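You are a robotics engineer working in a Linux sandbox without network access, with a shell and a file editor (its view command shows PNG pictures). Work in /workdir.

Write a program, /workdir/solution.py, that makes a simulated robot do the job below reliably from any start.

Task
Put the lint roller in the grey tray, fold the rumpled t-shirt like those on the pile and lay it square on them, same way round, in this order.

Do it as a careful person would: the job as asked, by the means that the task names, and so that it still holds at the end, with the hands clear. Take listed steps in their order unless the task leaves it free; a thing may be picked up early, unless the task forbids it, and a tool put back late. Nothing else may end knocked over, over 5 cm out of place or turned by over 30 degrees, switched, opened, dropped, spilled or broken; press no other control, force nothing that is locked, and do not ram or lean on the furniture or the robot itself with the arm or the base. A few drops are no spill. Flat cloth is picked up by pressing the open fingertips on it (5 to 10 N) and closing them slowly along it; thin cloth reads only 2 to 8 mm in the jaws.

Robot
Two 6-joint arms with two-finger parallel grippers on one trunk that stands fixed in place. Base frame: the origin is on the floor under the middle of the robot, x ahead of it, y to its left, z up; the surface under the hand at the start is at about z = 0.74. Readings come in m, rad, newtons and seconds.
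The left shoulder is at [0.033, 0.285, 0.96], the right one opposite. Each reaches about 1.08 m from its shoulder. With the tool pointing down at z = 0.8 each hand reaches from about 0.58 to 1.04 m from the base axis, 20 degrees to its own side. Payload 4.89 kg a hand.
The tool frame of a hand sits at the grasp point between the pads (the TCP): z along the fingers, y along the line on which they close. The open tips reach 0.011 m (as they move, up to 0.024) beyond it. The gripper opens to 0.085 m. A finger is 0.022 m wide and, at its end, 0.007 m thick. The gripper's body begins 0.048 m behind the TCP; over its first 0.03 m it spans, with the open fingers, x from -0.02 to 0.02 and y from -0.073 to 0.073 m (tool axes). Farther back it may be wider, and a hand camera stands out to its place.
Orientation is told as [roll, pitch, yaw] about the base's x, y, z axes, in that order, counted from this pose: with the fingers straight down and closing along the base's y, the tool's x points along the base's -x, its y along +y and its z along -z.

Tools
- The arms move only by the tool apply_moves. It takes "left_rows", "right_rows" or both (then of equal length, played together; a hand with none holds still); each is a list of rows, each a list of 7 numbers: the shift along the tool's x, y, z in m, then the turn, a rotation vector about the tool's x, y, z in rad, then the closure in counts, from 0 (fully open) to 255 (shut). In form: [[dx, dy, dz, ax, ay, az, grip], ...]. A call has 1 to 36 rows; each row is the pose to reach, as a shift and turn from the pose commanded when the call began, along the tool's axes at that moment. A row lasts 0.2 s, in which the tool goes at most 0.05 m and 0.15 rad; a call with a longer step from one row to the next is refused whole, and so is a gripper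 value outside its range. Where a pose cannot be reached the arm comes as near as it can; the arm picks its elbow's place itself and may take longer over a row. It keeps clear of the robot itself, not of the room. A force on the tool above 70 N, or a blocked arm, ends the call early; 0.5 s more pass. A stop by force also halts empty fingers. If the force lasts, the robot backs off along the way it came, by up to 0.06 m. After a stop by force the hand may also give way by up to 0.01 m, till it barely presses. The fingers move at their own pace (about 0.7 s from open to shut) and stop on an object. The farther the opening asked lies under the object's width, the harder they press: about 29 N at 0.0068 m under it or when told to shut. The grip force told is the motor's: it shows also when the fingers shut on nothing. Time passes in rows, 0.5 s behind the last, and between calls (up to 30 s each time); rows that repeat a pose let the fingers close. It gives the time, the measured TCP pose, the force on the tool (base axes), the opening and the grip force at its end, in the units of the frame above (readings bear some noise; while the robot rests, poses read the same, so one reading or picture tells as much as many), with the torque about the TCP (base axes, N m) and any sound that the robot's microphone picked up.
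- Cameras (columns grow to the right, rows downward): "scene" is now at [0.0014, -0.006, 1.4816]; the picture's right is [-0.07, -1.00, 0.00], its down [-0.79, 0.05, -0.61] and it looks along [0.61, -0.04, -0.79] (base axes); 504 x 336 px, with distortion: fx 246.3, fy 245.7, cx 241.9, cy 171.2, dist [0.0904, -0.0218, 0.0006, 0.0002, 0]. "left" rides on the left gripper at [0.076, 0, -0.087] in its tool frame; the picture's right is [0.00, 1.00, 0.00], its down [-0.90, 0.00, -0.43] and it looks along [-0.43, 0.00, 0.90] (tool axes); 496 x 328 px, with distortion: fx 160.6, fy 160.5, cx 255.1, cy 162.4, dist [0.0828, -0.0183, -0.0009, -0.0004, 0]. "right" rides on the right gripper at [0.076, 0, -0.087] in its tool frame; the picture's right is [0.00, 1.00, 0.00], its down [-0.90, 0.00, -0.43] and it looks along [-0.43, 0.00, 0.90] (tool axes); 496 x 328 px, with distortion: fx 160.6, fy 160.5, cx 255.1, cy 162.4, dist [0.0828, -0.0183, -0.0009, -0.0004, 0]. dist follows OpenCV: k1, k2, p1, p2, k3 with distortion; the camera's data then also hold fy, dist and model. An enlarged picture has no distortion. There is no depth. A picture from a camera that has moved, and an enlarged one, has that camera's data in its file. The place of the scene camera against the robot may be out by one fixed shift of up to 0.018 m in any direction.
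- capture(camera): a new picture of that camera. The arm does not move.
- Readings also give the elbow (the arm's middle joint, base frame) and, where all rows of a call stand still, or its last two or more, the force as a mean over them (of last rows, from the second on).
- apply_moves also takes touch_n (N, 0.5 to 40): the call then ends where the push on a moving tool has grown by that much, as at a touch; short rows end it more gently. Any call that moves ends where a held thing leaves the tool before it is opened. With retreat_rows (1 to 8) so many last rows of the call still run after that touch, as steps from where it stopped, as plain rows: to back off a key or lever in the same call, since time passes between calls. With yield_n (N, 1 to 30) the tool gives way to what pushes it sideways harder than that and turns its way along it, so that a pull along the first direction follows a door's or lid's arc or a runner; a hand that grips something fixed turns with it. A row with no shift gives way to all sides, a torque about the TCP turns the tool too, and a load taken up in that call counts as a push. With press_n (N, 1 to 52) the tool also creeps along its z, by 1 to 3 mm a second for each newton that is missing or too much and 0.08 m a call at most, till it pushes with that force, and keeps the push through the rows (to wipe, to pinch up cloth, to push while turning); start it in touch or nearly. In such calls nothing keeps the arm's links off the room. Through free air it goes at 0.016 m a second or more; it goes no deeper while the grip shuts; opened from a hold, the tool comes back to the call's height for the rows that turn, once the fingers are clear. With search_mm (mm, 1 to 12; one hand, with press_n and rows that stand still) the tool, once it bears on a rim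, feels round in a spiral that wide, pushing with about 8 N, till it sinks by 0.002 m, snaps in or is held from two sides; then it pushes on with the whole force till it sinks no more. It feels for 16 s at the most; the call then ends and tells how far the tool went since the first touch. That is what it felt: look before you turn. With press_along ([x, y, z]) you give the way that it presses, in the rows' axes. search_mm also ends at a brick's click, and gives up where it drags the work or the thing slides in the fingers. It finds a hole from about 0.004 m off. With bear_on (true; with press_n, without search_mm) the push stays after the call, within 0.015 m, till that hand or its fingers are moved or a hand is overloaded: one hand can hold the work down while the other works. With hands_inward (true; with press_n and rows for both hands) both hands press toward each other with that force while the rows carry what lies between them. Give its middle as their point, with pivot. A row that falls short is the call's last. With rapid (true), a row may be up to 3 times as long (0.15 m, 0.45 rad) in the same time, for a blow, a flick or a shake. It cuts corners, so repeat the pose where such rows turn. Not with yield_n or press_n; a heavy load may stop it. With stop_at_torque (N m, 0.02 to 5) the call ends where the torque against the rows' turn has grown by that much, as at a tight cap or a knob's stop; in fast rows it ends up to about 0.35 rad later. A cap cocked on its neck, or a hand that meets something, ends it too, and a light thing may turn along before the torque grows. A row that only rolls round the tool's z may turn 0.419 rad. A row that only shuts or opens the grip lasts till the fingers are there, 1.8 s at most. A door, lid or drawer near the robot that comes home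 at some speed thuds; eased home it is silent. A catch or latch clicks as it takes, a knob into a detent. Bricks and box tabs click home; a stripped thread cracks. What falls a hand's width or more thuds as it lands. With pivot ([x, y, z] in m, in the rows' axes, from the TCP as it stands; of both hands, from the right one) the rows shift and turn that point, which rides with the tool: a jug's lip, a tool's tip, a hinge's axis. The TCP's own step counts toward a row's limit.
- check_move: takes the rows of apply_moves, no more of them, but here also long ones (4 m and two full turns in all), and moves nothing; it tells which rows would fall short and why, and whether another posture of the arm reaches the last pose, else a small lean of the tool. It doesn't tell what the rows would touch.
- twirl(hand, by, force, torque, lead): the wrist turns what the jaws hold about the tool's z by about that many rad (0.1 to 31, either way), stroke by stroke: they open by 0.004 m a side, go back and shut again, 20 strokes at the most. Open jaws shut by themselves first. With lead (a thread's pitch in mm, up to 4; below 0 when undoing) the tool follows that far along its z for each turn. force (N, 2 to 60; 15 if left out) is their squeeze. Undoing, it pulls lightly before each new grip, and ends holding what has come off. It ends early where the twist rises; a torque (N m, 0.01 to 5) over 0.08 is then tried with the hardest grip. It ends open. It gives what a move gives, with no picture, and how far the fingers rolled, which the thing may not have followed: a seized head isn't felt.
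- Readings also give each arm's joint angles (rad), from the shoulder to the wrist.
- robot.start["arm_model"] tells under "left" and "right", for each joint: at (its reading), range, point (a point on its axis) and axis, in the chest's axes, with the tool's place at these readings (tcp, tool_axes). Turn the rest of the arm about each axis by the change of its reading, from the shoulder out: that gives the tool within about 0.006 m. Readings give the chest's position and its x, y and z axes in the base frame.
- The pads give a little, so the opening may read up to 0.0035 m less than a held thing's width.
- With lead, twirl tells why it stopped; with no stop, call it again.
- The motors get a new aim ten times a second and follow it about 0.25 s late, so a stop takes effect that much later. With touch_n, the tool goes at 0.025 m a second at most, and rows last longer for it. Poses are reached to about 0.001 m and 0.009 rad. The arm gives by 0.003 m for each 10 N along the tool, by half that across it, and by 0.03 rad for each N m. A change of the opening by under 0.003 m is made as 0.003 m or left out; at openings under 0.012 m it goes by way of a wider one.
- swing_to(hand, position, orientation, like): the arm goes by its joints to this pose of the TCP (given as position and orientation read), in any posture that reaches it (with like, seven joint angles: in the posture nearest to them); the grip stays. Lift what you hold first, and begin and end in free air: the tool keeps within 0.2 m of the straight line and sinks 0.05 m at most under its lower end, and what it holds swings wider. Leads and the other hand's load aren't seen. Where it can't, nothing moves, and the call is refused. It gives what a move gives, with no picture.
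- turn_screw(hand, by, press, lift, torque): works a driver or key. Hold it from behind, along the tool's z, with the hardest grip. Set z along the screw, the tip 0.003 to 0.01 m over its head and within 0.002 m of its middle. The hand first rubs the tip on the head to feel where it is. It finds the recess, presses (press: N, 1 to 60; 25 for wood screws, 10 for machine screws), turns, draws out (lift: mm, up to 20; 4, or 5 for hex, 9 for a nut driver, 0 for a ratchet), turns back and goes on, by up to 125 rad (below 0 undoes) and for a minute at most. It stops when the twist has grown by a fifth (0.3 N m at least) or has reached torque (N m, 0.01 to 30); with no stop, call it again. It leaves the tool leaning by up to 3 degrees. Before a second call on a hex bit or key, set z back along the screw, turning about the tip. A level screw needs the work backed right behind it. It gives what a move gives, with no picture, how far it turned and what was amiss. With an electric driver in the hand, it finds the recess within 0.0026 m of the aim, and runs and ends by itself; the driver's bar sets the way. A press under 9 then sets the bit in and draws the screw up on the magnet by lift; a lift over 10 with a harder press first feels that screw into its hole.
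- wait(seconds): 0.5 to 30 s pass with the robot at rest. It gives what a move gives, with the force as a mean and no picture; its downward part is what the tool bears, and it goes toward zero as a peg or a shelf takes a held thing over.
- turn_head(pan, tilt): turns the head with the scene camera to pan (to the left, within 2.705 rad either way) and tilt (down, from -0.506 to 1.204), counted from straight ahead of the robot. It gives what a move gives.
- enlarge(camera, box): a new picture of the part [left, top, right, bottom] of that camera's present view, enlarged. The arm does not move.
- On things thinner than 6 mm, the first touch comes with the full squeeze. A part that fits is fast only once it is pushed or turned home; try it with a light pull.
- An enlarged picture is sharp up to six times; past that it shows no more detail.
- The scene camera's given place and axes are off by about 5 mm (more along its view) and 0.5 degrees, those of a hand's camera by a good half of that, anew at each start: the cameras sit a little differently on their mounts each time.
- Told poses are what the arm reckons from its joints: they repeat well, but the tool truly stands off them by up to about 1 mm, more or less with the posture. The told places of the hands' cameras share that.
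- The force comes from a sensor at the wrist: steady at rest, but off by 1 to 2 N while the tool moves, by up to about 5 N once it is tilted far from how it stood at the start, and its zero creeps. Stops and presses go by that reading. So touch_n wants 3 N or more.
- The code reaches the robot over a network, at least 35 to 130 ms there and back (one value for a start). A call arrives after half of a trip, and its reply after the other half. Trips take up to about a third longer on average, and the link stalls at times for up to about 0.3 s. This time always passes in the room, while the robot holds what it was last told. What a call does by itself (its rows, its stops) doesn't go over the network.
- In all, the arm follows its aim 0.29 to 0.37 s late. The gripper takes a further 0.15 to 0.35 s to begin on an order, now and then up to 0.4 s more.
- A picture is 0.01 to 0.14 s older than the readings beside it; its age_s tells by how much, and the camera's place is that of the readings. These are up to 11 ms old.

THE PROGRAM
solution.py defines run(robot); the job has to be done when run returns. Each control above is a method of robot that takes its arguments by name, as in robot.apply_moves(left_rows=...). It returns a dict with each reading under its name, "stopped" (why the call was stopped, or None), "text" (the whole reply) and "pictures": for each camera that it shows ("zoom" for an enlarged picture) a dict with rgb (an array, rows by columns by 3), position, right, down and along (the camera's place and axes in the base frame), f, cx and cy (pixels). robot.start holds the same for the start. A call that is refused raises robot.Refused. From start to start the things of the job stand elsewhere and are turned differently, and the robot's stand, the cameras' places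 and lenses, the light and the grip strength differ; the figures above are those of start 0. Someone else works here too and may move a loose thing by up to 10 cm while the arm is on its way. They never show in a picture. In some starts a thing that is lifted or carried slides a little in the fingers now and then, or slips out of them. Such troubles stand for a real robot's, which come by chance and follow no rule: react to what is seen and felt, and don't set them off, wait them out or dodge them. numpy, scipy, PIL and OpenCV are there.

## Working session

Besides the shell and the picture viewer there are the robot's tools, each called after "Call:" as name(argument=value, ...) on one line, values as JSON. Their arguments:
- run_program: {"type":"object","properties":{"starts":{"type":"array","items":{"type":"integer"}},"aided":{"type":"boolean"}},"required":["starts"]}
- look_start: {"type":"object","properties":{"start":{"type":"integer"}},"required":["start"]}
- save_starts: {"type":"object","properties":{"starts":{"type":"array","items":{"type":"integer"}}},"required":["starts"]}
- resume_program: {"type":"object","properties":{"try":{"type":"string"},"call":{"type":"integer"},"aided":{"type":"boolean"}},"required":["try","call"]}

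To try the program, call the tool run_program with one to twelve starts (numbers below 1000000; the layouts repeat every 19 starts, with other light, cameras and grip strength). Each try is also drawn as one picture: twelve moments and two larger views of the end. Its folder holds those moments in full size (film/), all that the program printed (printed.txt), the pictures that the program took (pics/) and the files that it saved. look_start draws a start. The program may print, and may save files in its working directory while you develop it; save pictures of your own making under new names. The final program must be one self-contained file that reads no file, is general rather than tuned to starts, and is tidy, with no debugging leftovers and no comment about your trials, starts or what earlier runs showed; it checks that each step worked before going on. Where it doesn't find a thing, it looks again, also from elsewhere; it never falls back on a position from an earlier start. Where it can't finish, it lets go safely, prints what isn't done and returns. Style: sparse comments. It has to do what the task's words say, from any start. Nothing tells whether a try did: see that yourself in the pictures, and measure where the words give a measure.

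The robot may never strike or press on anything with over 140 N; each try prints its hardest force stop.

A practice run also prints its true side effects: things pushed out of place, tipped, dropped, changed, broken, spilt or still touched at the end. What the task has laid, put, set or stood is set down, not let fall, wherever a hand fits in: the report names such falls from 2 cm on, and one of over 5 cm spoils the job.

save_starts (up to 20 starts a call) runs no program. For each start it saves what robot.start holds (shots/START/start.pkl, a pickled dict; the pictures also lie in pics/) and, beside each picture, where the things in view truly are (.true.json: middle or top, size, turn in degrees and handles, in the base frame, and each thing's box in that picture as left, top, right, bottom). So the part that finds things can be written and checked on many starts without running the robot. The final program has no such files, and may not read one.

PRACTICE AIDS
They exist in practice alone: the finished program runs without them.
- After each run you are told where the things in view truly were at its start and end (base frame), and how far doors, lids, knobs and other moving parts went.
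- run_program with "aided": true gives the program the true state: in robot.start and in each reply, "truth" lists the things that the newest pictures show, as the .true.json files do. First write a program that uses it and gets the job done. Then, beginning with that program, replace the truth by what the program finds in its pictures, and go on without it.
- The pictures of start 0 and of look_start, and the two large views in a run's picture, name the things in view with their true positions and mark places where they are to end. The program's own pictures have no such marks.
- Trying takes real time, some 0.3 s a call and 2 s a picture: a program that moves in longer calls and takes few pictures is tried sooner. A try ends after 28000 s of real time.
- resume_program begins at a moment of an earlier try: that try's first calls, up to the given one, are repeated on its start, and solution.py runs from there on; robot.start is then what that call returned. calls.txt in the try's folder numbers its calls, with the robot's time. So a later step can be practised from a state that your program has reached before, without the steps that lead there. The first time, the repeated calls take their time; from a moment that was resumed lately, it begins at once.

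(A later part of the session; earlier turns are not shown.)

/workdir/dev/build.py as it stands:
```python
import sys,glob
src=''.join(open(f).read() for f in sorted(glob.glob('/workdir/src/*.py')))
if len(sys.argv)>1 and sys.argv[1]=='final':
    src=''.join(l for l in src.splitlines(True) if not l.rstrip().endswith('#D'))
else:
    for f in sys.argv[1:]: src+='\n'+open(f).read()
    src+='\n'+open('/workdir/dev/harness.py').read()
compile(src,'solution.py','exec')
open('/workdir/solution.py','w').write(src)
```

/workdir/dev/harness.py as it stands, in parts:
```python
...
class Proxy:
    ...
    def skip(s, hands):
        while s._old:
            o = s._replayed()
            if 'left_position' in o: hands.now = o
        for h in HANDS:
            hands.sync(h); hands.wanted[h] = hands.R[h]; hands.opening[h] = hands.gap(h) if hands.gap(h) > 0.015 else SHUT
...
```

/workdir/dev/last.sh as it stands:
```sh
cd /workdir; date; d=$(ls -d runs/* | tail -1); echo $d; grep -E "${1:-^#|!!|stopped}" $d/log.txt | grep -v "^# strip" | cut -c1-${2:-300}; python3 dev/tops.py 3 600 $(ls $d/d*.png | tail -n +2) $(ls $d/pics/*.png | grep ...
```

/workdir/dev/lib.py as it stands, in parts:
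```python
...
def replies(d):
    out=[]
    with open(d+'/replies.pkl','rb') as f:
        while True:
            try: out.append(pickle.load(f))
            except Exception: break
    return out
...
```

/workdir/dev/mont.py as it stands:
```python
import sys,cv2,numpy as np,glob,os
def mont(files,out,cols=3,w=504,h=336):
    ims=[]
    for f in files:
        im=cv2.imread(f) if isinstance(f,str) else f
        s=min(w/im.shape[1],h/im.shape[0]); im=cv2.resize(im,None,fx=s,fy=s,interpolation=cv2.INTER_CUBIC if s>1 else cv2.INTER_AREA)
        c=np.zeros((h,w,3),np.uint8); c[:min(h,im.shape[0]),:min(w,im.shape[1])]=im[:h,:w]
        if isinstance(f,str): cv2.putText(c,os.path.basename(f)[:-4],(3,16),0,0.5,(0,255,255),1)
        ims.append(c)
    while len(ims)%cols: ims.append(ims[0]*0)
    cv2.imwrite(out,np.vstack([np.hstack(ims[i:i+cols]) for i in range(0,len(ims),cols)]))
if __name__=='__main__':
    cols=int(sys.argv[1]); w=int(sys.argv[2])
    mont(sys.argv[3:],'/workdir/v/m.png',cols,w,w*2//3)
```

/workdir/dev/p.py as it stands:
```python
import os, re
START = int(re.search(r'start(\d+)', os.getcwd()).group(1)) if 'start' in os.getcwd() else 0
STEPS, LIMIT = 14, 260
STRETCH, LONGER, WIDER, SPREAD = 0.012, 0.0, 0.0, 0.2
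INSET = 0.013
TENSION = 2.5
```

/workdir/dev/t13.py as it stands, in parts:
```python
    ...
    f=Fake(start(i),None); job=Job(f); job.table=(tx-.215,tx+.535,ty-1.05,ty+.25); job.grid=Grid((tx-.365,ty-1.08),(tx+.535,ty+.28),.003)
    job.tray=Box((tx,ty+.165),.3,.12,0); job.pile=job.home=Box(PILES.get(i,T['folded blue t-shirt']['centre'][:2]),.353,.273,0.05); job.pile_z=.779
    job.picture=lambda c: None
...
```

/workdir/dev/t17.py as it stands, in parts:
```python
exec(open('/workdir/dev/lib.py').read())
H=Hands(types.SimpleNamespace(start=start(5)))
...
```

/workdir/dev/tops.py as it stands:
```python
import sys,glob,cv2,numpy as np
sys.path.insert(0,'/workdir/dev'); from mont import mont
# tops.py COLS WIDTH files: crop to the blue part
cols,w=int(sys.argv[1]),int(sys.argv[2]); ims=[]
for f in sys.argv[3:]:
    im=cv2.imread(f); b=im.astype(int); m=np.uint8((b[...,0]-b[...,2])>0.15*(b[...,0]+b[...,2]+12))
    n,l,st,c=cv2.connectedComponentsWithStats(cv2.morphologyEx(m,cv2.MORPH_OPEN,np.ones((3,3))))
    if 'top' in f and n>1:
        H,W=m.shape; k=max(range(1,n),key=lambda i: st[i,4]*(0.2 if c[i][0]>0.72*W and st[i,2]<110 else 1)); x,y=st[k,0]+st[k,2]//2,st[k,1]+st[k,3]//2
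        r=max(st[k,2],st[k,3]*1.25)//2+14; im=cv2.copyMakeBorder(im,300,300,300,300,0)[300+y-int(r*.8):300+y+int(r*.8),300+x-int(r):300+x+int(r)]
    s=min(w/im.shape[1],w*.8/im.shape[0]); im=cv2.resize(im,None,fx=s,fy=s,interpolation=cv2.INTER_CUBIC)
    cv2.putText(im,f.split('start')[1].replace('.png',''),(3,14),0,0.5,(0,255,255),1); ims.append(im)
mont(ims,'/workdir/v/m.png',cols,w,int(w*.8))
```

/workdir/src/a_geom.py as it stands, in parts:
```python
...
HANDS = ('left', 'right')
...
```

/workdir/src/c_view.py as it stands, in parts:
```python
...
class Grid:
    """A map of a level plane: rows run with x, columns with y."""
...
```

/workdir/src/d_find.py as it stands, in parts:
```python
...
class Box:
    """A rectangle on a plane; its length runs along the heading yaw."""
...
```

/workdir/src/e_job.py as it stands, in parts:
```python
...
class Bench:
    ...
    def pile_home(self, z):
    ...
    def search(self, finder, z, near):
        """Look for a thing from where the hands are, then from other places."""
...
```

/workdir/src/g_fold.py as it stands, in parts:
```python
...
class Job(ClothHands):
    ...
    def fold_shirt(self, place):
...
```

```bash
cd /workdir && sed -i "s/PILES.get(i,T\['folded blue t-shirt'\]\['centre'\]\[:2\])/PILES[i] if i in PILES else T['folded blue t-shirt']['centre'][:2]/" dev/t13.py && python3 dev/t13.py 1 2 3 5 6 9 14 15 2>&1 | cut -c1-220
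```

```text
===== 1 -1
   first: line [ 1.06 -0.12] sleeve [0.64 0.01] near 0.5700000000000001
   open: collar [ 0.73 -0.42] room [-0.55  0.26] cover 0.8125
# halve [array([ 0.6058264 , -0.06959895]), array([ 0.9338264, -0.0696003])] -90.0 [0.77  0.182] -90.0 1.0
# goal [ 0.775 -0.308] 1.08
   pile [0. 0.]
clock 153 78 [('shake', 61), ('turn', 26), ('halve', 18), ('pile', 36), ('home', 12)] cpu 2.8
===== 1 1
   first: line [ 1.06 -0.12] sleeve [ 0.64 -0.26] near 0.5700000000000001
   open: collar [0.68 0.21] room [-0.55  0.26] cover 0.75
# halve [array([ 0.60589065, -0.13953627]), array([ 0.88486099, -0.14360383])] 89.165 [0.81  0.182] -90.0 1.0
Traceback (most recent call last):
  File "/workdir/src/b_motion.py", line 114, in go
    rows, wanted = self.plan(legs)
                   ~~~~~~~~~^^^^^^
  File "/workdir/src/b_motion.py", line 99, in plan
    to = self.posture({h: (poses[h][0] + shift[h] / pieces, wanted[h]) for h in active}, poses)
  File "/workdir/src/b_motion.py", line 72, in posture
    raise Trouble(f'the {h} hand cannot reach {np.round(p, 2)}')
Trouble: the left hand cannot reach [ 0.96 -0.16  1.18]
clock 93 52 [('shake', 61), ('turn', 25)] cpu 1.9
===== 2 -1
   first: line [0.89 0.36] sleeve [0.45 0.38] near 0.42000000000000004
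   open: collar [0.55 0.02] room [-0.02  0.8 ] cover 0.75
# halve [array([0.45598112, 0.37232606]), array([0.75398107, 0.37248429])] -89.97 [0.7   0.327] -90.0 1.0
# goal [ 0.672 -0.168] 0.36
   pile [0. 0.]
clock 127 66 [('shake', 60), ('turn', 24), ('halve', 19), ('pile', 24), ('home', 0)] cpu 1.8
===== 2 1
   first: line [0.89 0.36] sleeve [0.53 0.11] near 0.42000000000000004
   open: collar [0.74 0.65] room [-0.02  0.8 ] cover 1.0
# halve [array([0.54332768, 0.30129958]), array([0.94332761, 0.30152919])] -89.967 [0.7  0.01] -90.0 -1.0
Traceback (most recent call last):
  File "/workdir/src/g_fold.py", line 90, in halve
    self.pinch({h: (goal.p[:2], self.hands.arm[h].within_roll(goal.p, take.yaw + INWARD[h]))
    ~~~~~~~~~~^^^^^^^^^^^^^^^^^^^^^^^^^^^^^^^^^^^^^^^^^^^^^^^^^^^^^^^^^^^^^^^^^^^^^^^^^^^^^^
  File "/workdir/src/f_cloth.py", line 37, in pinch
    poses = self.stand(grips, self.z if z is None else z, play)
  File "/workdir/src/f_cloth.py", line 32, in stand
    raise Trouble('the shirt cannot be reached there')
Trouble: the shirt cannot be reached there
clock 84 47 [('shake', 60), ('turn', 24)] cpu 2.0
===== 3 -1
   first: line [0.97 0.04] sleeve [0.55 0.18] near 0.37
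   open: collar [ 0.7  -0.29] room [-0.34  0.46] cover 1.0
# halve [array([0.50367407, 0.05965362]), array([0.90367357, 0.05902153])] -90.091 [0.65  0.307] -90.0 1.0
# goal [ 0.652 -0.188] 0.28
   pile [ 0. -0.]
clock 149 78 [('shake', 60), ('turn', 24), ('halve', 18), ('pile', 35), ('home', 11)] cpu 1.8
===== 3 1
   first: line [0.97 0.04] sleeve [ 0.55 -0.09] near 0.37
   open: collar [0.7  0.41] room [-0.34  0.46] cover 1.0
# halve [array([0.50477817, 0.0546847 ]), array([0.90477702, 0.05372723])] 89.863 [0.65  0.307] -90.0 1.0
# goal [ 0.652 -0.188] 0.28
   pile [ 0. -0.]
clock 154 79 [('shake', 60), ('turn', 24), ('halve', 24), ('pile', 35), ('home', 11)] cpu 1.8
===== 5 -1
   first: line [ 1.02 -0.08] sleeve [0.6  0.06] near 0.42000000000000004
   open: collar [ 0.73 -0.41] room [-0.49  0.3 ] cover 1.0
# halve [array([ 0.53432643, -0.05497847]), array([ 0.93432593, -0.05434638])] -89.909 [0.7   0.232] -90.0 1.0
# goal [ 0.735 -0.258] 0.68
   pile [0. 0.]
clock 150 78 [('shake', 60), ('turn', 25), ('halve', 18), ('pile', 36), ('home', 12)] cpu 1.9
===== 5 1
   first: line [ 1.02 -0.08] sleeve [ 0.6  -0.21] near 0.42000000000000004
   open: collar [0.69 0.26] room [-0.49  0.3 ] cover 1.0
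# halve [array([ 0.49450092, -0.09099374]), array([ 0.89450057, -0.09046417])] 90.076 [0.7   0.232] -90.0 1.0
# goal [ 0.735 -0.258] 0.68
   pile [0. 0.]
clock 156 79 [('shake', 60), ('turn', 25), ('halve', 24), ('pile', 36), ('home', 12)] cpu 1.9
===== 6 -1
   first: line [0.82 0.  ] sleeve [0.4  0.14] near 0.22
   open: collar [ 0.55 -0.36] room [-0.4  0.4] cover 1.0
# halve [array([ 0.35371366, -0.00702716]), array([ 0.75371278, -0.00786647])] -90.12 [0.5   0.235] -90.0 1.0
# goal [ 0.456 -0.278] 0.316
   pile [0. 0.]
clock 147 78 [('shake', 60), ('turn', 23), ('halve', 18), ('pile', 35), ('home', 11)] cpu 2.3
===== 6 1
   first: line [0.82 0.  ] sleeve [ 0.4  -0.14] near 0.22
   open: collar [0.55 0.36] room [-0.4  0.4] cover 1.0
# halve [array([0.35450092, 0.00900626]), array([0.75450057, 0.00953583])] 90.076 [0.5   0.235] -90.0 1.0
# goal [ 0.456 -0.278] 0.316
   pile [0. 0.]
clock 153 79 [('shake', 60), ('turn', 23), ('halve', 24), ('pile', 35), ('home', 11)] cpu 2.4
===== 9 -1
   first: line [0.85 0.44] sleeve [0.41 0.46] near 0.37
Traceback (most recent call last):
  File "/workdir/src/g_fold.py", line 46, in turn_over
    self.pinch({shoulder: self.at_tip(shoulder, tip, inward, inset),
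    ~~~~~~~~~~^^^^^^^^^^^^^^^^^^^^^^^^^^^^^^^^^^^^^^^^^^^^^^^^^^^^^^
  File "/workdir/src/f_cloth.py", line 37, in pinch
    poses = self.stand(grips, self.z if z is None else z, play)
  File "/workdir/src/f_cloth.py", line 32, in stand
    raise Trouble('the shirt cannot be reached there')
Trouble: the shirt cannot be reached there
clock 60 33 [('shake', 60)] cpu 0.6
===== 9 1
   first: line [0.85 0.44] sleeve [0.49 0.2 ] near 0.37
   open: collar [0.7  0.74] room [0.06 0.86] cover 1.0
Traceback (most recent call last):
  File "/workdir/src/g_fold.py", line 88, in halve
    take, lay, way = self.halving_plan(spots, side)
                     ~~~~~~~~~~~~~~~~~^^^^^^^^^^^^^
  File "/workdir/dev/t13.py", line 54, in plan
    def plan(*a): f.plan=_plan(*a); return f.plan
                         ~~~~~^^^^
  File "/workdir/src/g_fold.py", line 77, in halving_plan
    raise Trouble('the middle of the shirt is out of reach')
Trouble: the middle of the shirt is out of reach
clock 84 47 [('shake', 60), ('turn', 24)] cpu 1.8
===== 14 -1
   first: line [ 1.07 -0.02] sleeve [0.65 0.11] near 0.4700000000000001
   open: collar [ 0.73 -0.41] room [-0.46  0.36] cover 1.0
# halve [array([ 0.534     , -0.05451533]), array([ 0.934     , -0.05451533])] -90.0 [0.75  0.282] -90.0 1.0
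# goal [ 0.699 -0.208] 0.44
   pile [0. 0.]
clock 154 79 [('shake', 61), ('turn', 26), ('halve', 18), ('pile', 36), ('home', 13)] cpu 2.5
===== 14 1
   first: line [ 1.07 -0.02] sleeve [ 0.65 -0.16] near 0.4700000000000001
   open: collar [0.71 0.31] room [-0.46  0.36] cover 1.0
# halve [array([ 0.51450092, -0.04099374]), array([ 0.91450057, -0.04046417])] 90.076 [0.75  0.282] -90.0 1.0
# goal [ 0.699 -0.208] 0.44
   pile [0. 0.]
clock 158 79 [('shake', 61), ('turn', 25), ('halve', 24), ('pile', 36), ('home', 13)] cpu 2.5
===== 15 -1
   first: line [1.04 0.15] sleeve [0.62 0.27] near 0.4700000000000001
   open: collar [ 0.67 -0.19] room [-0.23  0.55] cover 0.9375
# halve [array([0.50599999, 0.1642929 ]), array([0.87399999, 0.16429291])] -90.0 [0.75  0.287] -90.0 1.0
   CLEAR halve -0.009 [0.87 0.16 0.95] [0.51 0.16 0.95]
# goal [ 0.775 -0.208] 0.6
   pile [0. 0.]
clock 148 78 [('shake', 61), ('turn', 25), ('halve', 18), ('pile', 34), ('home', 10)] cpu 2.3
===== 15 1
   first: line [1.04 0.15] sleeve [ 0.63 -0.01] near 0.4700000000000001
   open: collar [0.74 0.45] room [-0.23  0.55] cover 1.0
# halve [array([0.54458358, 0.09320394]), array([0.94458337, 0.09362013])] 90.06 [0.75  0.287] -90.0 1.0
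# goal [ 0.775 -0.208] 0.6
   pile [0. 0.]
clock 155 80 [('shake', 61), ('turn', 26), ('halve', 24), ('pile', 34), ('home', 10)] cpu 2.5
```

```bash
cd /workdir && sed -n 76,86p runs/014_start5/calls.txt && cat > dev/r0.py <<'E'
RESUME='014'
STEPS, LIMIT, ONCE = 4, 1e9, True
def setup(robot):
    job=Job(robot); robot.skip(job.hands)
    job.table=(0.42,1.17,-0.85,0.45); job.grid=Grid((0.27,-0.88),(1.17,0.48),0.003)
    job.tray=Box((0.635,0.363),0.3,0.125,0); job.pile=job.home=Box((0.735,-0.629),0.352,0.274,np.radians(-0.363)); job.pile_z=0.778
    return job
E
cat > dev/e11.py <<'E'
def run(robot):
    job=setup(robot)
    job.fold_shirt(np.array([0.8,-0.08]))
    job.pile_home(job.pile_z+0.016)
E
python3 dev/build.py dev/p.py dev/r0.py dev/e11.py
```

```text
76 149.3 s apply_moves
77 149.4 s capture
78 154.8 s apply_moves
79 157.1 s apply_moves
80 159.5 s apply_moves
81 159.6 s capture
82 159.7 s capture
83 162.9 s apply_moves
84 165.5 s apply_moves
85 169.0 s apply_moves
86 174.8 s apply_moves
```

Call:
resume_program(try="014_start5", call=80, aided=true)

```text
start 5: the program ran to its end; ended at 218 s after 31 calls; force stops 0; side effects: ww tray was pushed out of place; ww tee is still touched; picture: runs/017_start5/film.png
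truly, at the start (base frame, m): lint roller middle [0.789, -0.33, 0.766], turned -22.0 degrees; grey tray top [0.635, 0.2, 0.744], turned 0.0 degrees; blue work t-shirt middle [0.665, -0.124, 0.781], its own corners (two of the hem, then the upper outer ends) [[0.56, -0.028, 0.742], [0.673, -0.107, 0.741], [0.555, -0.158, 0.743], [0.635, -0.023, 0.741]], the middle of its top edge [0.789, -0.19, 0.749], 13% lying open; grey tray middle [0.635, 0.2, 0.755], turned 0.0 degrees
truly, at the end (base frame, m): lint roller middle [0.633, 0.356, 0.77], turned 0.0 degrees; grey tray top [0.635, 0.363, 0.744], turned 0.0 degrees; blue work t-shirt middle [0.558, -0.123, 0.866], its own corners (two of the hem, then the upper outer ends) [[0.698, -0.095, 0.752], [0.479, -0.055, 0.85], [0.431, -0.08, 0.863], [0.81, -0.141, 0.741]], the middle of its top edge [0.493, -0.141, 0.742], 13% lying open
Trying the shirt again: stopped in row 14 (left hand): the held thing left the tool; the commanded pose is now the measured one
```

```bash
cd /workdir && bash dev/last.sh '.' 260
```

```text
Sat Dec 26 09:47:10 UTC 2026
runs/017_start5
# resumed /workdir/runs/014_start5 80 159.5
81 apply1 r916 t161.4 L[0.781 0.130 1.161] F[0.5 -0.7 -0.1] o85.2 R[0.799 -0.291 1.160] F[0.2 -0.3 0.2] o85.2 
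# truth [[[1.035 0.304 0.747] [0.741 -0.026 0.758] [1.043 -0.496 0.750] [0.594 0.020 0.741]] [0.741 -0.328 0.742] 0.650 0.763]
# state [[0.731 -0.335] -136.3 0.625] 0.001 [-1.000 [1.047 0.305] left right] False
84 apply8 r922 t164.2 L[1.038 0.289 0.847] F[0.2 -1.0 0.4] o49.9 R[0.606 0.036 0.843] F[0.0 0.2 0.1] o49.9 
85 apply5 r930 t166.0 L[1.038 0.289 0.766] F[-0.3 -1.2 3.3] o50.4 R[0.606 0.035 0.762] F[-1.0 -0.1 5.3] o49.9 
86 apply6 r1007 t174.3 L[1.038 0.289 0.771] F[-0.2 -0.8 0.8] o4.8 R[0.606 0.035 0.768] F[-0.4 -0.2 0.5] o4.8 
# pinch {right:[[0.608 0.037] 5.200 -0.805 4.800 8.900 0.400], left:[[1.042 0.293] 2.900 -1.610 4.800 7.400 0.400]}
87 apply1 r1018 t175.2 L[1.038 0.288 0.782] F[-0.6 -1.2 0.5] o4.8 R[0.606 0.035 0.780] F[-0.2 -0.5 0.0] o4.8 
88 apply3 r1034 t176.7 L[1.039 0.289 0.823] F[-0.3 -1.1 0.4] o4.8 R[0.606 0.035 0.820] F[-0.4 0.0 -0.1] o4.8 
# hold {right:[4.800 8.500], left:[4.800 7.100]}
89 apply3 r1050 t178.3 L[1.038 0.289 0.960] F[-0.2 -1.8 0.5] o4.8 R[0.606 0.036 0.960] F[-0.4 -0.2 -0.3] o4.8 
90 apply19 r1102 t182.8 L[0.456 0.104 1.498] F[0.0 -1.3 -0.3] o4.8 R[0.537 -0.304 1.499] F[-1.6 -0.4 -0.5] o4.3 
# hold {left:[4.800 6.200], right:[4.300 8.000]}
91 apply1 r1111 t183.7 L[0.453 0.116 1.499] F[0.2 -1.2 0.0] o4.8 R[0.538 -0.316 1.500] F[-1.8 0.1 -0.1] o4.3 
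# taut 0.435 0.236 6.300 8.200
92 apply1 r1119 t184.7 L[0.451 0.128 1.499] F[-0.4 -1.6 0.3] o4.8 R[0.542 -0.329 1.498] F[-1.5 -0.1 -0.3] o4.3 
# taut 0.460 0.244 6.700 7.600
93 apply1 r1125 t185.6 L[0.449 0.140 1.499] F[-0.3 -1.4 -0.3] o4.8 R[0.544 -0.342 1.498] F[-1.7 -0.1 0.5] o4.3 
# taut 0.485 0.176 6.500 7.300
94 apply1 r1132 t186.7 L[0.446 0.152 1.499] F[-0.4 -1.6 -0.2] o4.8 R[0.547 -0.354 1.498] F[-1.7 0.7 -0.4] o4.3 
# taut 0.510 0.656 7.000 8.400
95 apply1 r1139 t187.6 L[0.444 0.162 1.500] F[-0.1 -1.8 -0.4] o4.8 R[0.549 -0.363 1.498] F[-2.0 1.2 0.0] o4.3 
# taut 0.530 1.059 6.900 7.900
96 apply1 r1147 t188.8 L[0.443 0.169 1.499] F[0.0 -2.2 -0.1] o4.8 R[0.551 -0.371 1.499] F[-1.6 0.4 -0.5] o4.3 
# taut 0.546 0.833 7.000 7.900
97 apply1 r1154 t189.7 L[0.441 0.178 1.500] F[0.0 -2.3 -0.2] o4.8 R[0.552 -0.381 1.498] F[-1.5 0.7 -0.3] o4.3 
# taut 0.565 1.019 6.500 7.500
98 apply1 r1161 t190.6 L[0.439 0.186 1.500] F[0.1 -3.5 -0.4] o4.8 R[0.554 -0.388 1.497] F[-1.8 1.3 0.3] o4.3 
# taut 0.581 1.941 6.900 7.700
99 apply1 r1167 t191.5 L[0.439 0.190 1.500] F[0.2 -3.3 -0.2] o4.8 R[0.554 -0.392 1.498] F[-2.0 2.2 0.2] o4.3 
# taut 0.589 2.314 6.700 8.200
101 apply27 r1227 t197.8 L[0.954 0.271 0.783] F[-0.2 -1.2 0.1] o4.3 R[1.052 -0.273 0.777] F[-1.9 -0.9 0.8] o4.3 
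# hold {left:[4.300 5.800], right:[4.300 7.700]}
102 apply9 r1246 t200.3 L[0.983 0.277 0.883] F[-0.4 -0.5 0.2] o29.5 R[1.081 -0.268 0.877] F[-2.7 -0.9 0.7] o30.5 
103 apply5 r1249 t203.0 L[0.740 0.161 1.160] F[-0.1 -0.6 -0.4] o85.2 R[0.740 -0.260 1.160] F[-0.6 -0.3 0.8] o85.2 
# truth [[[1.000 0.269 0.761] [0.586 0.293 0.751] [0.398 -0.213 0.725] [1.098 -0.265 0.747]] [0.742 -0.345 0.742] 0.900 0.766]
# halved [0.736 -0.355] [-91.86 -97.81] 0.627 0.001 [0.198 0.242]
# state [[0.736 -0.355] -91.86 0.881] 0.003 [-1.000 [0.588 0.290] left right] True
# halve [[0.573 0.002] [0.947 -0.010]] -91.86 [0.694 0.228] -90 1.000
106 apply6 r1257 t205.8 L[0.942 -0.011 0.847] F[-0.3 -1.7 1.2] o55.7 R[0.573 0.002 0.843] F[0.0 0.0 0.6] o55.2 
107 apply5 r1265 t207.6 L[0.943 -0.009 0.764] F[-0.9 -1.5 4.0] o55.7 R[0.574 0.002 0.761] F[-0.9 -0.8 4.4] o55.2 
108 apply7 r1310 t211.9 L[0.944 -0.010 0.770] F[-0.1 -1.5 1.9] o3.6 R[0.574 0.003 0.767] F[0.1 -0.1 0.7] o4.3 
# pinch {left:[[0.947 -0.010] 2.800 -1.645 3.600 41.7 0.700], right:[[0.573 0.002] 3.800 -1.295 4.300 7.700 0.100]}
109 apply1 r1340 t213.7 L[0.943 -0.010 0.782] F[-0.6 -1.1 0.4] o3.6 R[0.574 0.003 0.779] F[-0.2 0.0 -0.4] o4.3 
110 apply3 r1363 t215.1 L[0.943 -0.010 0.823] F[-0.3 -1.3 0.3] o3.6 R[0.574 0.002 0.820] F[-0.2 -0.1 0.2] o4.3 
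# hold {left:[3.600 41.4], right:[4.300 7.100]}
111 apply14 r1411 t218.4 L[0.871 -0.103 1.136] F[-0.2 -1.8 1.4] o2.9 R[0.501 -0.112 1.142] F[-0.4 0.1 -0.6] o4.3 stopped in row 14 (left hand): the held thing left the tool; the commanded pose is now the measured 
# TROUBLE stopped in row 14 (left hand): the held thing left the tool; the commanded pose is now the measured one
# CRASH Traceback (most recent call last):
  File "solution.py", line 1553, in run
    try: _run(Proxy(robot))
         ~~~~^^^^^^^^^^^^^^
  File "solution.py", line 1476, in run
    job.fold_shirt(np.array([0.8,-0.08]))
    ~~~~~~~~~~~~~~^^^^^^^^^^^^^^^^^^^^^^^
  File "solution.py", line 1429, in fold_shirt
    place = self.halve(shirt, collar)
  File "solution.py", line 1333, in halve
    self.go(self.abreast(take, 0, 0.3), *self.swing(take, above, self.home.length + 0.09), first, Leg(left=Goal(), rows=2))
    ~~~~~~~^^^^^^^^^^^^^^^^^^^^^^^^^^^^^^^^^^^^^^^^^^^^^^^^^^^^^^^^^^^^^^^^^^^^^^^^^^^^^^^^^^^^^^^^^^^^^^^^^^^^^^^^^^^^^^^^
  File "solution.py", line 282, in go
    raise Trouble(self.now['stopped'] or 'a move fell short')
<run_path>.Trouble: stopped in row 14 (left hand): the held thing left the tool; the commanded pose is now the measured one
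# end real 1411 cpu 2.511
```

View /workdir/v/m.png

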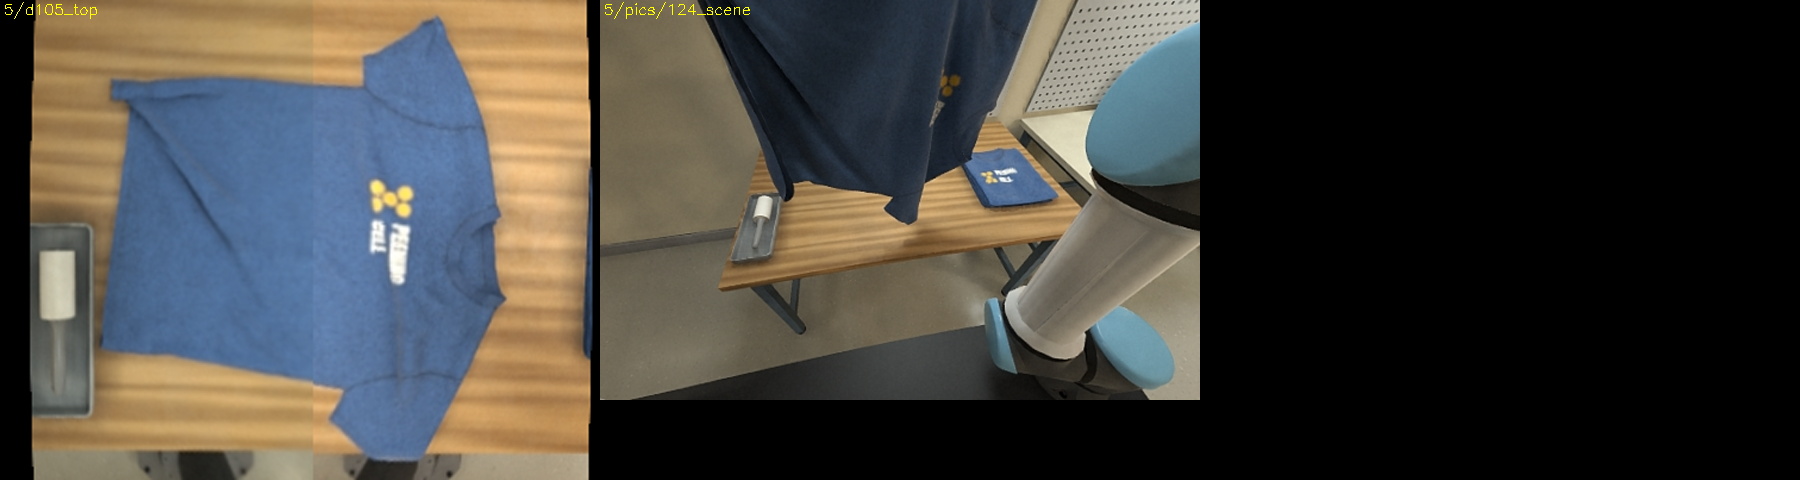

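View /workdir/runs/017_start5/film.png

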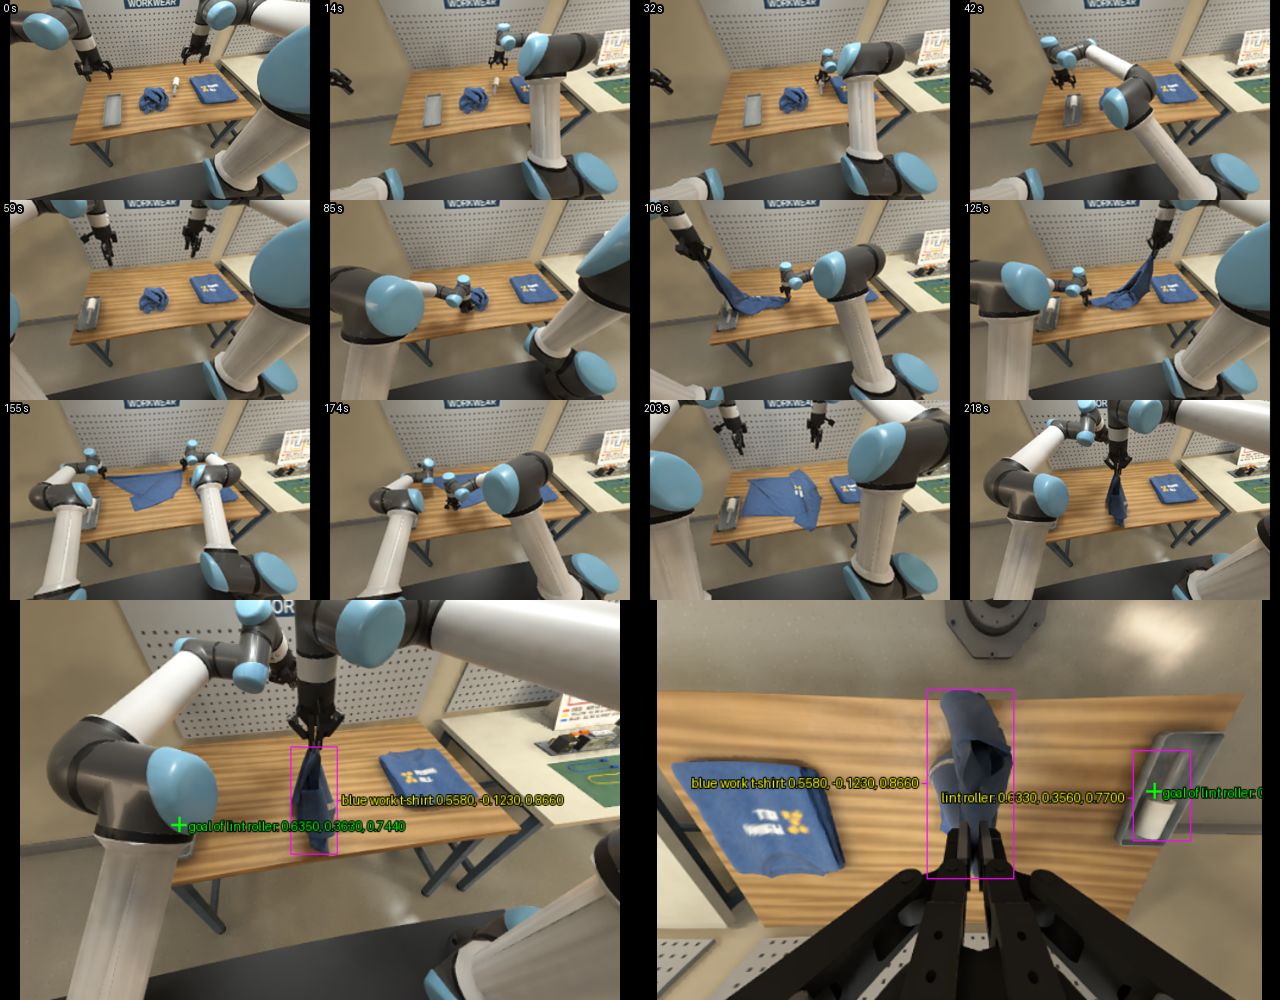

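```bash
cd /workdir && grep -B4 -A1 "held thing left" runs/01[0-7]*/log.txt | grep -E "held thing left|hold" | grep -v TROUBLE | grep -v Trouble | cut -c1-260; python3 - <<'E'
exec(open('/workdir/dev/lib.py').read())
R=replies('runs/017_start5'); print(R[-1][3]['text'])
E
```

```text
runs/011_start14/log.txt:17 apply5 r35 t17.9 R[0.884 -0.279 0.966] F[-0.2 0.3 -0.9] o39.9 stopped in row 5 (right hand): the held thing left the tool; the commanded pose is now the measured 
runs/011_start17/log.txt-# hold {left:[12 2.100]}
runs/011_start17/log.txt:36 apply19 r303 t54.3 L[0.673 -0.037 1.030] F[0.2 0.4 -0.2] o11.5 R[0.451 -0.658 1.140] F[-0.6 -0.1 0.3] o85.2 stopped in row 5 (left hand): the held thing left the tool; the commanded pose is now the measured o
runs/011_start3/log.txt:17 apply5 r39 t19.5 L[0.723 -0.208 0.937] F[0.0 0.9 -0.5] o9.7 stopped in row 5 (left hand): the held thing left the tool; the commanded pose is now the measured o
runs/014_start1/log.txt-# hold {left:[5.500 7.200]}
runs/014_start1/log.txt-# hold {left:[5.300 5.700]}
runs/014_start1/log.txt:43 apply17 r487 t76.3 L[0.762 0.123 1.348] F[-0.4 1.2 0.0] o4.8 R[0.638 -0.405 1.101] F[-0.8 0.1 0.2] o85.1 stopped in row 10 (left hand): the held thing left the tool; the commanded pose is now the measured 
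runs/014_start12/log.txt:19 apply22 r36 t22.8 R[0.738 -0.173 0.888] F[-0.7 -0.7 -0.1] o13.7 stopped in row 9 (right hand): the held thing left the tool; the commanded pose is now the measured 
runs/014_start14/log.txt:19 apply20 r40 t25.8 R[0.839 -0.122 0.889] F[-0.2 -0.6 -0.8] o0.0 stopped in row 9 (right hand): the held thing left the tool; the commanded pose is now the measured 
runs/014_start3/log.txt-# hold {left:[3.200 19.2]}
runs/014_start3/log.txt:60 apply3 r1083 t109.9 L[0.643 0.089 0.960] F[-0.4 0.5 -0.1] o2.9 R[0.564 -0.339 1.160] F[0.1 0.1 -0.7] o3.6 stopped in row 3 (left hand): the held thing left the tool; the commanded pose is now the measured o
runs/014_start3/log.txt:187 apply4 r3925 t361.4 R[0.640 -0.259 0.852] F[-0.5 0.3 -0.8] o85.3 stopped in row 3 (right hand): the held thing left the tool; the commanded pose is now the measured 
runs/014_start6/log.txt-# hold {right:[3.200 27.8], left:[3.600 6.800]}
runs/014_start6/log.txt:80 apply16 r1551 t147.3 L[0.607 0.325 1.160] F[-0.2 -1.1 -0.3] o3.6 R[0.392 -0.131 1.161] F[0.6 0.4 0.0] o5.2 stopped in row 8 (right hand): the held thing left the tool; the commanded pose is now the measured 
runs/014_start6/log.txt-# hold {left:[4.800 4.700], right:[2.000 27.8]}
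runs/014_start6/log.txt-# hold {left:[4.800 4.500], right:[2.000 27.9]}
runs/014_start6/log.txt:135 apply1 r3115 t267.1 L[0.331 0.254 1.401] F[0.2 -1.4 1.1] o0.0 R[0.331 -0.263 1.400] F[0.1 0.2 -0.2] o2.0 stopped in row 1 (left hand): the held thing left the tool; the commanded pose is now the measured o
runs/014_start7/log.txt-# hold {right:[3.200 32.3]}
runs/014_start7/log.txt:51 apply23 r888 t93.2 L[0.451 0.496 1.140] F[-0.7 0.3 -0.3] o83.6 R[0.564 0.099 1.583] F[-1.9 0.2 -3.7] o2.7 stopped in row 23 (right hand): the held thing left the tool; the commanded pose is now the measured
runs/014_start7/log.txt-# hold {left:[6.700 27.5], right:[6.300 11.5]}
runs/014_start7/log.txt:154 apply12 r3582 t282.0 L[0.657 0.165 1.150] F[0.0 -0.1 -0.3] o6.1 R[0.766 -0.043 1.149] F[0.3 -1.8 -2.5] o6.3 stopped in row 11 (left hand): the held thing left the tool; the commanded pose is now the measured 
runs/014_start9/log.txt:159 apply7 r3523 t310.9 L[0.495 0.393 0.769] F[-1.2 1.3 5.1] o12.7 R[0.523 0.100 0.781] F[-1.2 -3.2 18.1] o48.9 stopped in row 7 (right hand): the held thing left the tool; the commanded pose is now the measured 
runs/017_start5/log.txt-# hold {left:[3.600 41.4], right:[4.300 7.100]}
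runs/017_start5/log.txt:111 apply14 r1411 t218.4 L[0.871 -0.103 1.136] F[-0.2 -1.8 1.4] o2.9 R[0.501 -0.112 1.142] F[-0.4 0.1 -0.6] o4.3 stopped in row 14 (left hand): the held thing left the tool; the commanded pose is now the measured 
clock: 218.4
left_position: [0.8714, -0.1034, 1.1358]
left_orientation: [0.41, 0.562, -3.025]
left_force: [-0.2, -1.8, 1.4]
left_mean force: [-0.52, -1.68, 1.09]
left_ft_torque: [0.26, 0.1, 0.17]
left_opening: 0.0029
left_finger_force: 0.0
left_joint angles: [0.408, 0.902, 0.0, 0.572, 2.15, 1.47, -2.702]
left_elbow: [0.3629, 0.2811, 1.223]
right_position: [0.5015, -0.1117, 1.1417]
right_orientation: [-0.002, 0.002, 0.002]
right_force: [-0.4, 0.1, -0.6]
right_mean force: [0.33, -0.03, -1.25]
right_ft_torque: [0.0, -0.05, 0.01]
right_opening: 0.0043
right_finger_force: 6.7
right_joint angles: [0.358, 0.072, 0.0, 1.499, 1.569, 1.571, 0.356]
right_elbow: [0.0861, -0.4029, 1.3839]
left joints allow a turn about the tool's z of: [0.349, -5.76]
right joints allow a turn about the tool's z of: [2.618, -3.316]
chest position: [0.0001, -0.0001, 0.96]
chest axes: [[1.0, -0.0001, 0.0], [0.0001, 1.0, 0.0], [0.0, 0.0, 1.0]]
head pan, tilt: [-0.169, 0.843]
stopped in row 14 (left hand): the held thing left the tool; the commanded pose is now the measured one
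```

```bash
cd /workdir && cat > dev/t18.py <<'E'
exec(open('/workdir/dev/lib.py').read())
import collections
rows=[]
for d in sorted(glob.glob('runs/01[2-9]*')+glob.glob('runs/02*')):
    if not os.path.exists(d+'/replies.pkl'): continue
    R=[r for r in replies(d) if 'left_position' in r[3]]
    m=re.search(r'resumed \S+ (\d+)',open(d+'/log.txt').read()) if (re:=__import__('re')) else None
    first=int(m.group(1)) if m else 0
    for h in HANDS:
        cur=None
        for n,name,kw,o in R:
            if n<first: continue
            gap,f=o[h+'_opening'],o[h+'_finger_force']; z=o[h+'_position'][2]
            lost=o['stopped'] and 'left the tool' in o['stopped'] and f'({h} hand)' in o['stopped']
            held=0.0012<gap<0.016 and f>1.5 and not lost
            if held and cur is None and z>0.79: cur=dict(d=d[5:],h=h,n=n,t=o['clock'],g=[],f=[])
            if cur is not None:
                if held: cur['g'].append(gap*1000); cur['f'].append(f)
                else:
                    cur['T']=o['clock']-cur['t']; cur['lost']=bool(lost); rows.append(cur); cur=None
for hi in (0,1):
    r=[x for x in rows if (np.median(x['f'])>15)==hi]
    print('high' if hi else 'low',len(r),'time',round(sum(x['T'] for x in r)),'lost',sum(x['lost'] for x in r))
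for x in rows:
    if x['lost']: print(x['d'],x['h'],x['n'],round(x['T'],1),np.round(x['g'],1),np.round(x['f']))
print(collections.Counter((round(np.median(x['g']),0),np.median(x['f'])>15) for x in rows))
E
python3 dev/t18.py; grep -h "finger_force" -c start0/*.txt 2>/dev/null; for s in 1 3 6 7 5 0 9 14; do grep -m1 "roller gap" runs/014_start$s/log.txt; done
```

```text
low 90 time 2050 lost 2
high 37 time 654 lost 5
014_start1 left 41 8.8 [5.5 5.3] [7. 6.]
014_start3 left 59 1.8 [3.2] [19.]
014_start6 left 132 6.5 [4.8 4.8 4.8] [5. 5. 4.]
014_start6 right 78 3.6 [3.2 3.2] [28. 28.]
014_start7 left 152 5.0 [6.7 6.3] [28. 27.]
014_start7 right 49 8.9 [3.2 3.2] [32. 32.]
017_start5 left 110 3.3 [3.6] [41.]
Counter({(np.float64(5.0), np.False_): 28, (np.float64(6.0), np.False_): 24, (np.float64(4.0), np.False_): 24, (np.float64(4.0), np.True_): 18, (np.float64(3.0), np.True_): 10, (np.float64(7.0), np.False_): 6, (np.float64(8.0), np.False_): 6, (np.float64(6.0), np.True_): 5, (np.float64(2.0), np.True_): 3, (np.float64(9.0), np.False_): 2, (np.float64(7.0), np.True_): 1})
# roller gap 0.051 [0.854 -0.412 0.767]
# roller gap 0.051 [0.723 -0.208 0.767]
# roller gap 0.051 [0.534 -0.259 0.767]
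# roller gap 0.051 [0.623 -0.222 0.767]
# roller gap 0.051 [0.824 -0.396 0.767]
# roller gap 0.051 [0.655 -0.346 0.767]
# roller gap 0.051 [0.582 0.246 0.767]
# roller gap 0.051 [0.885 -0.279 0.767]
```

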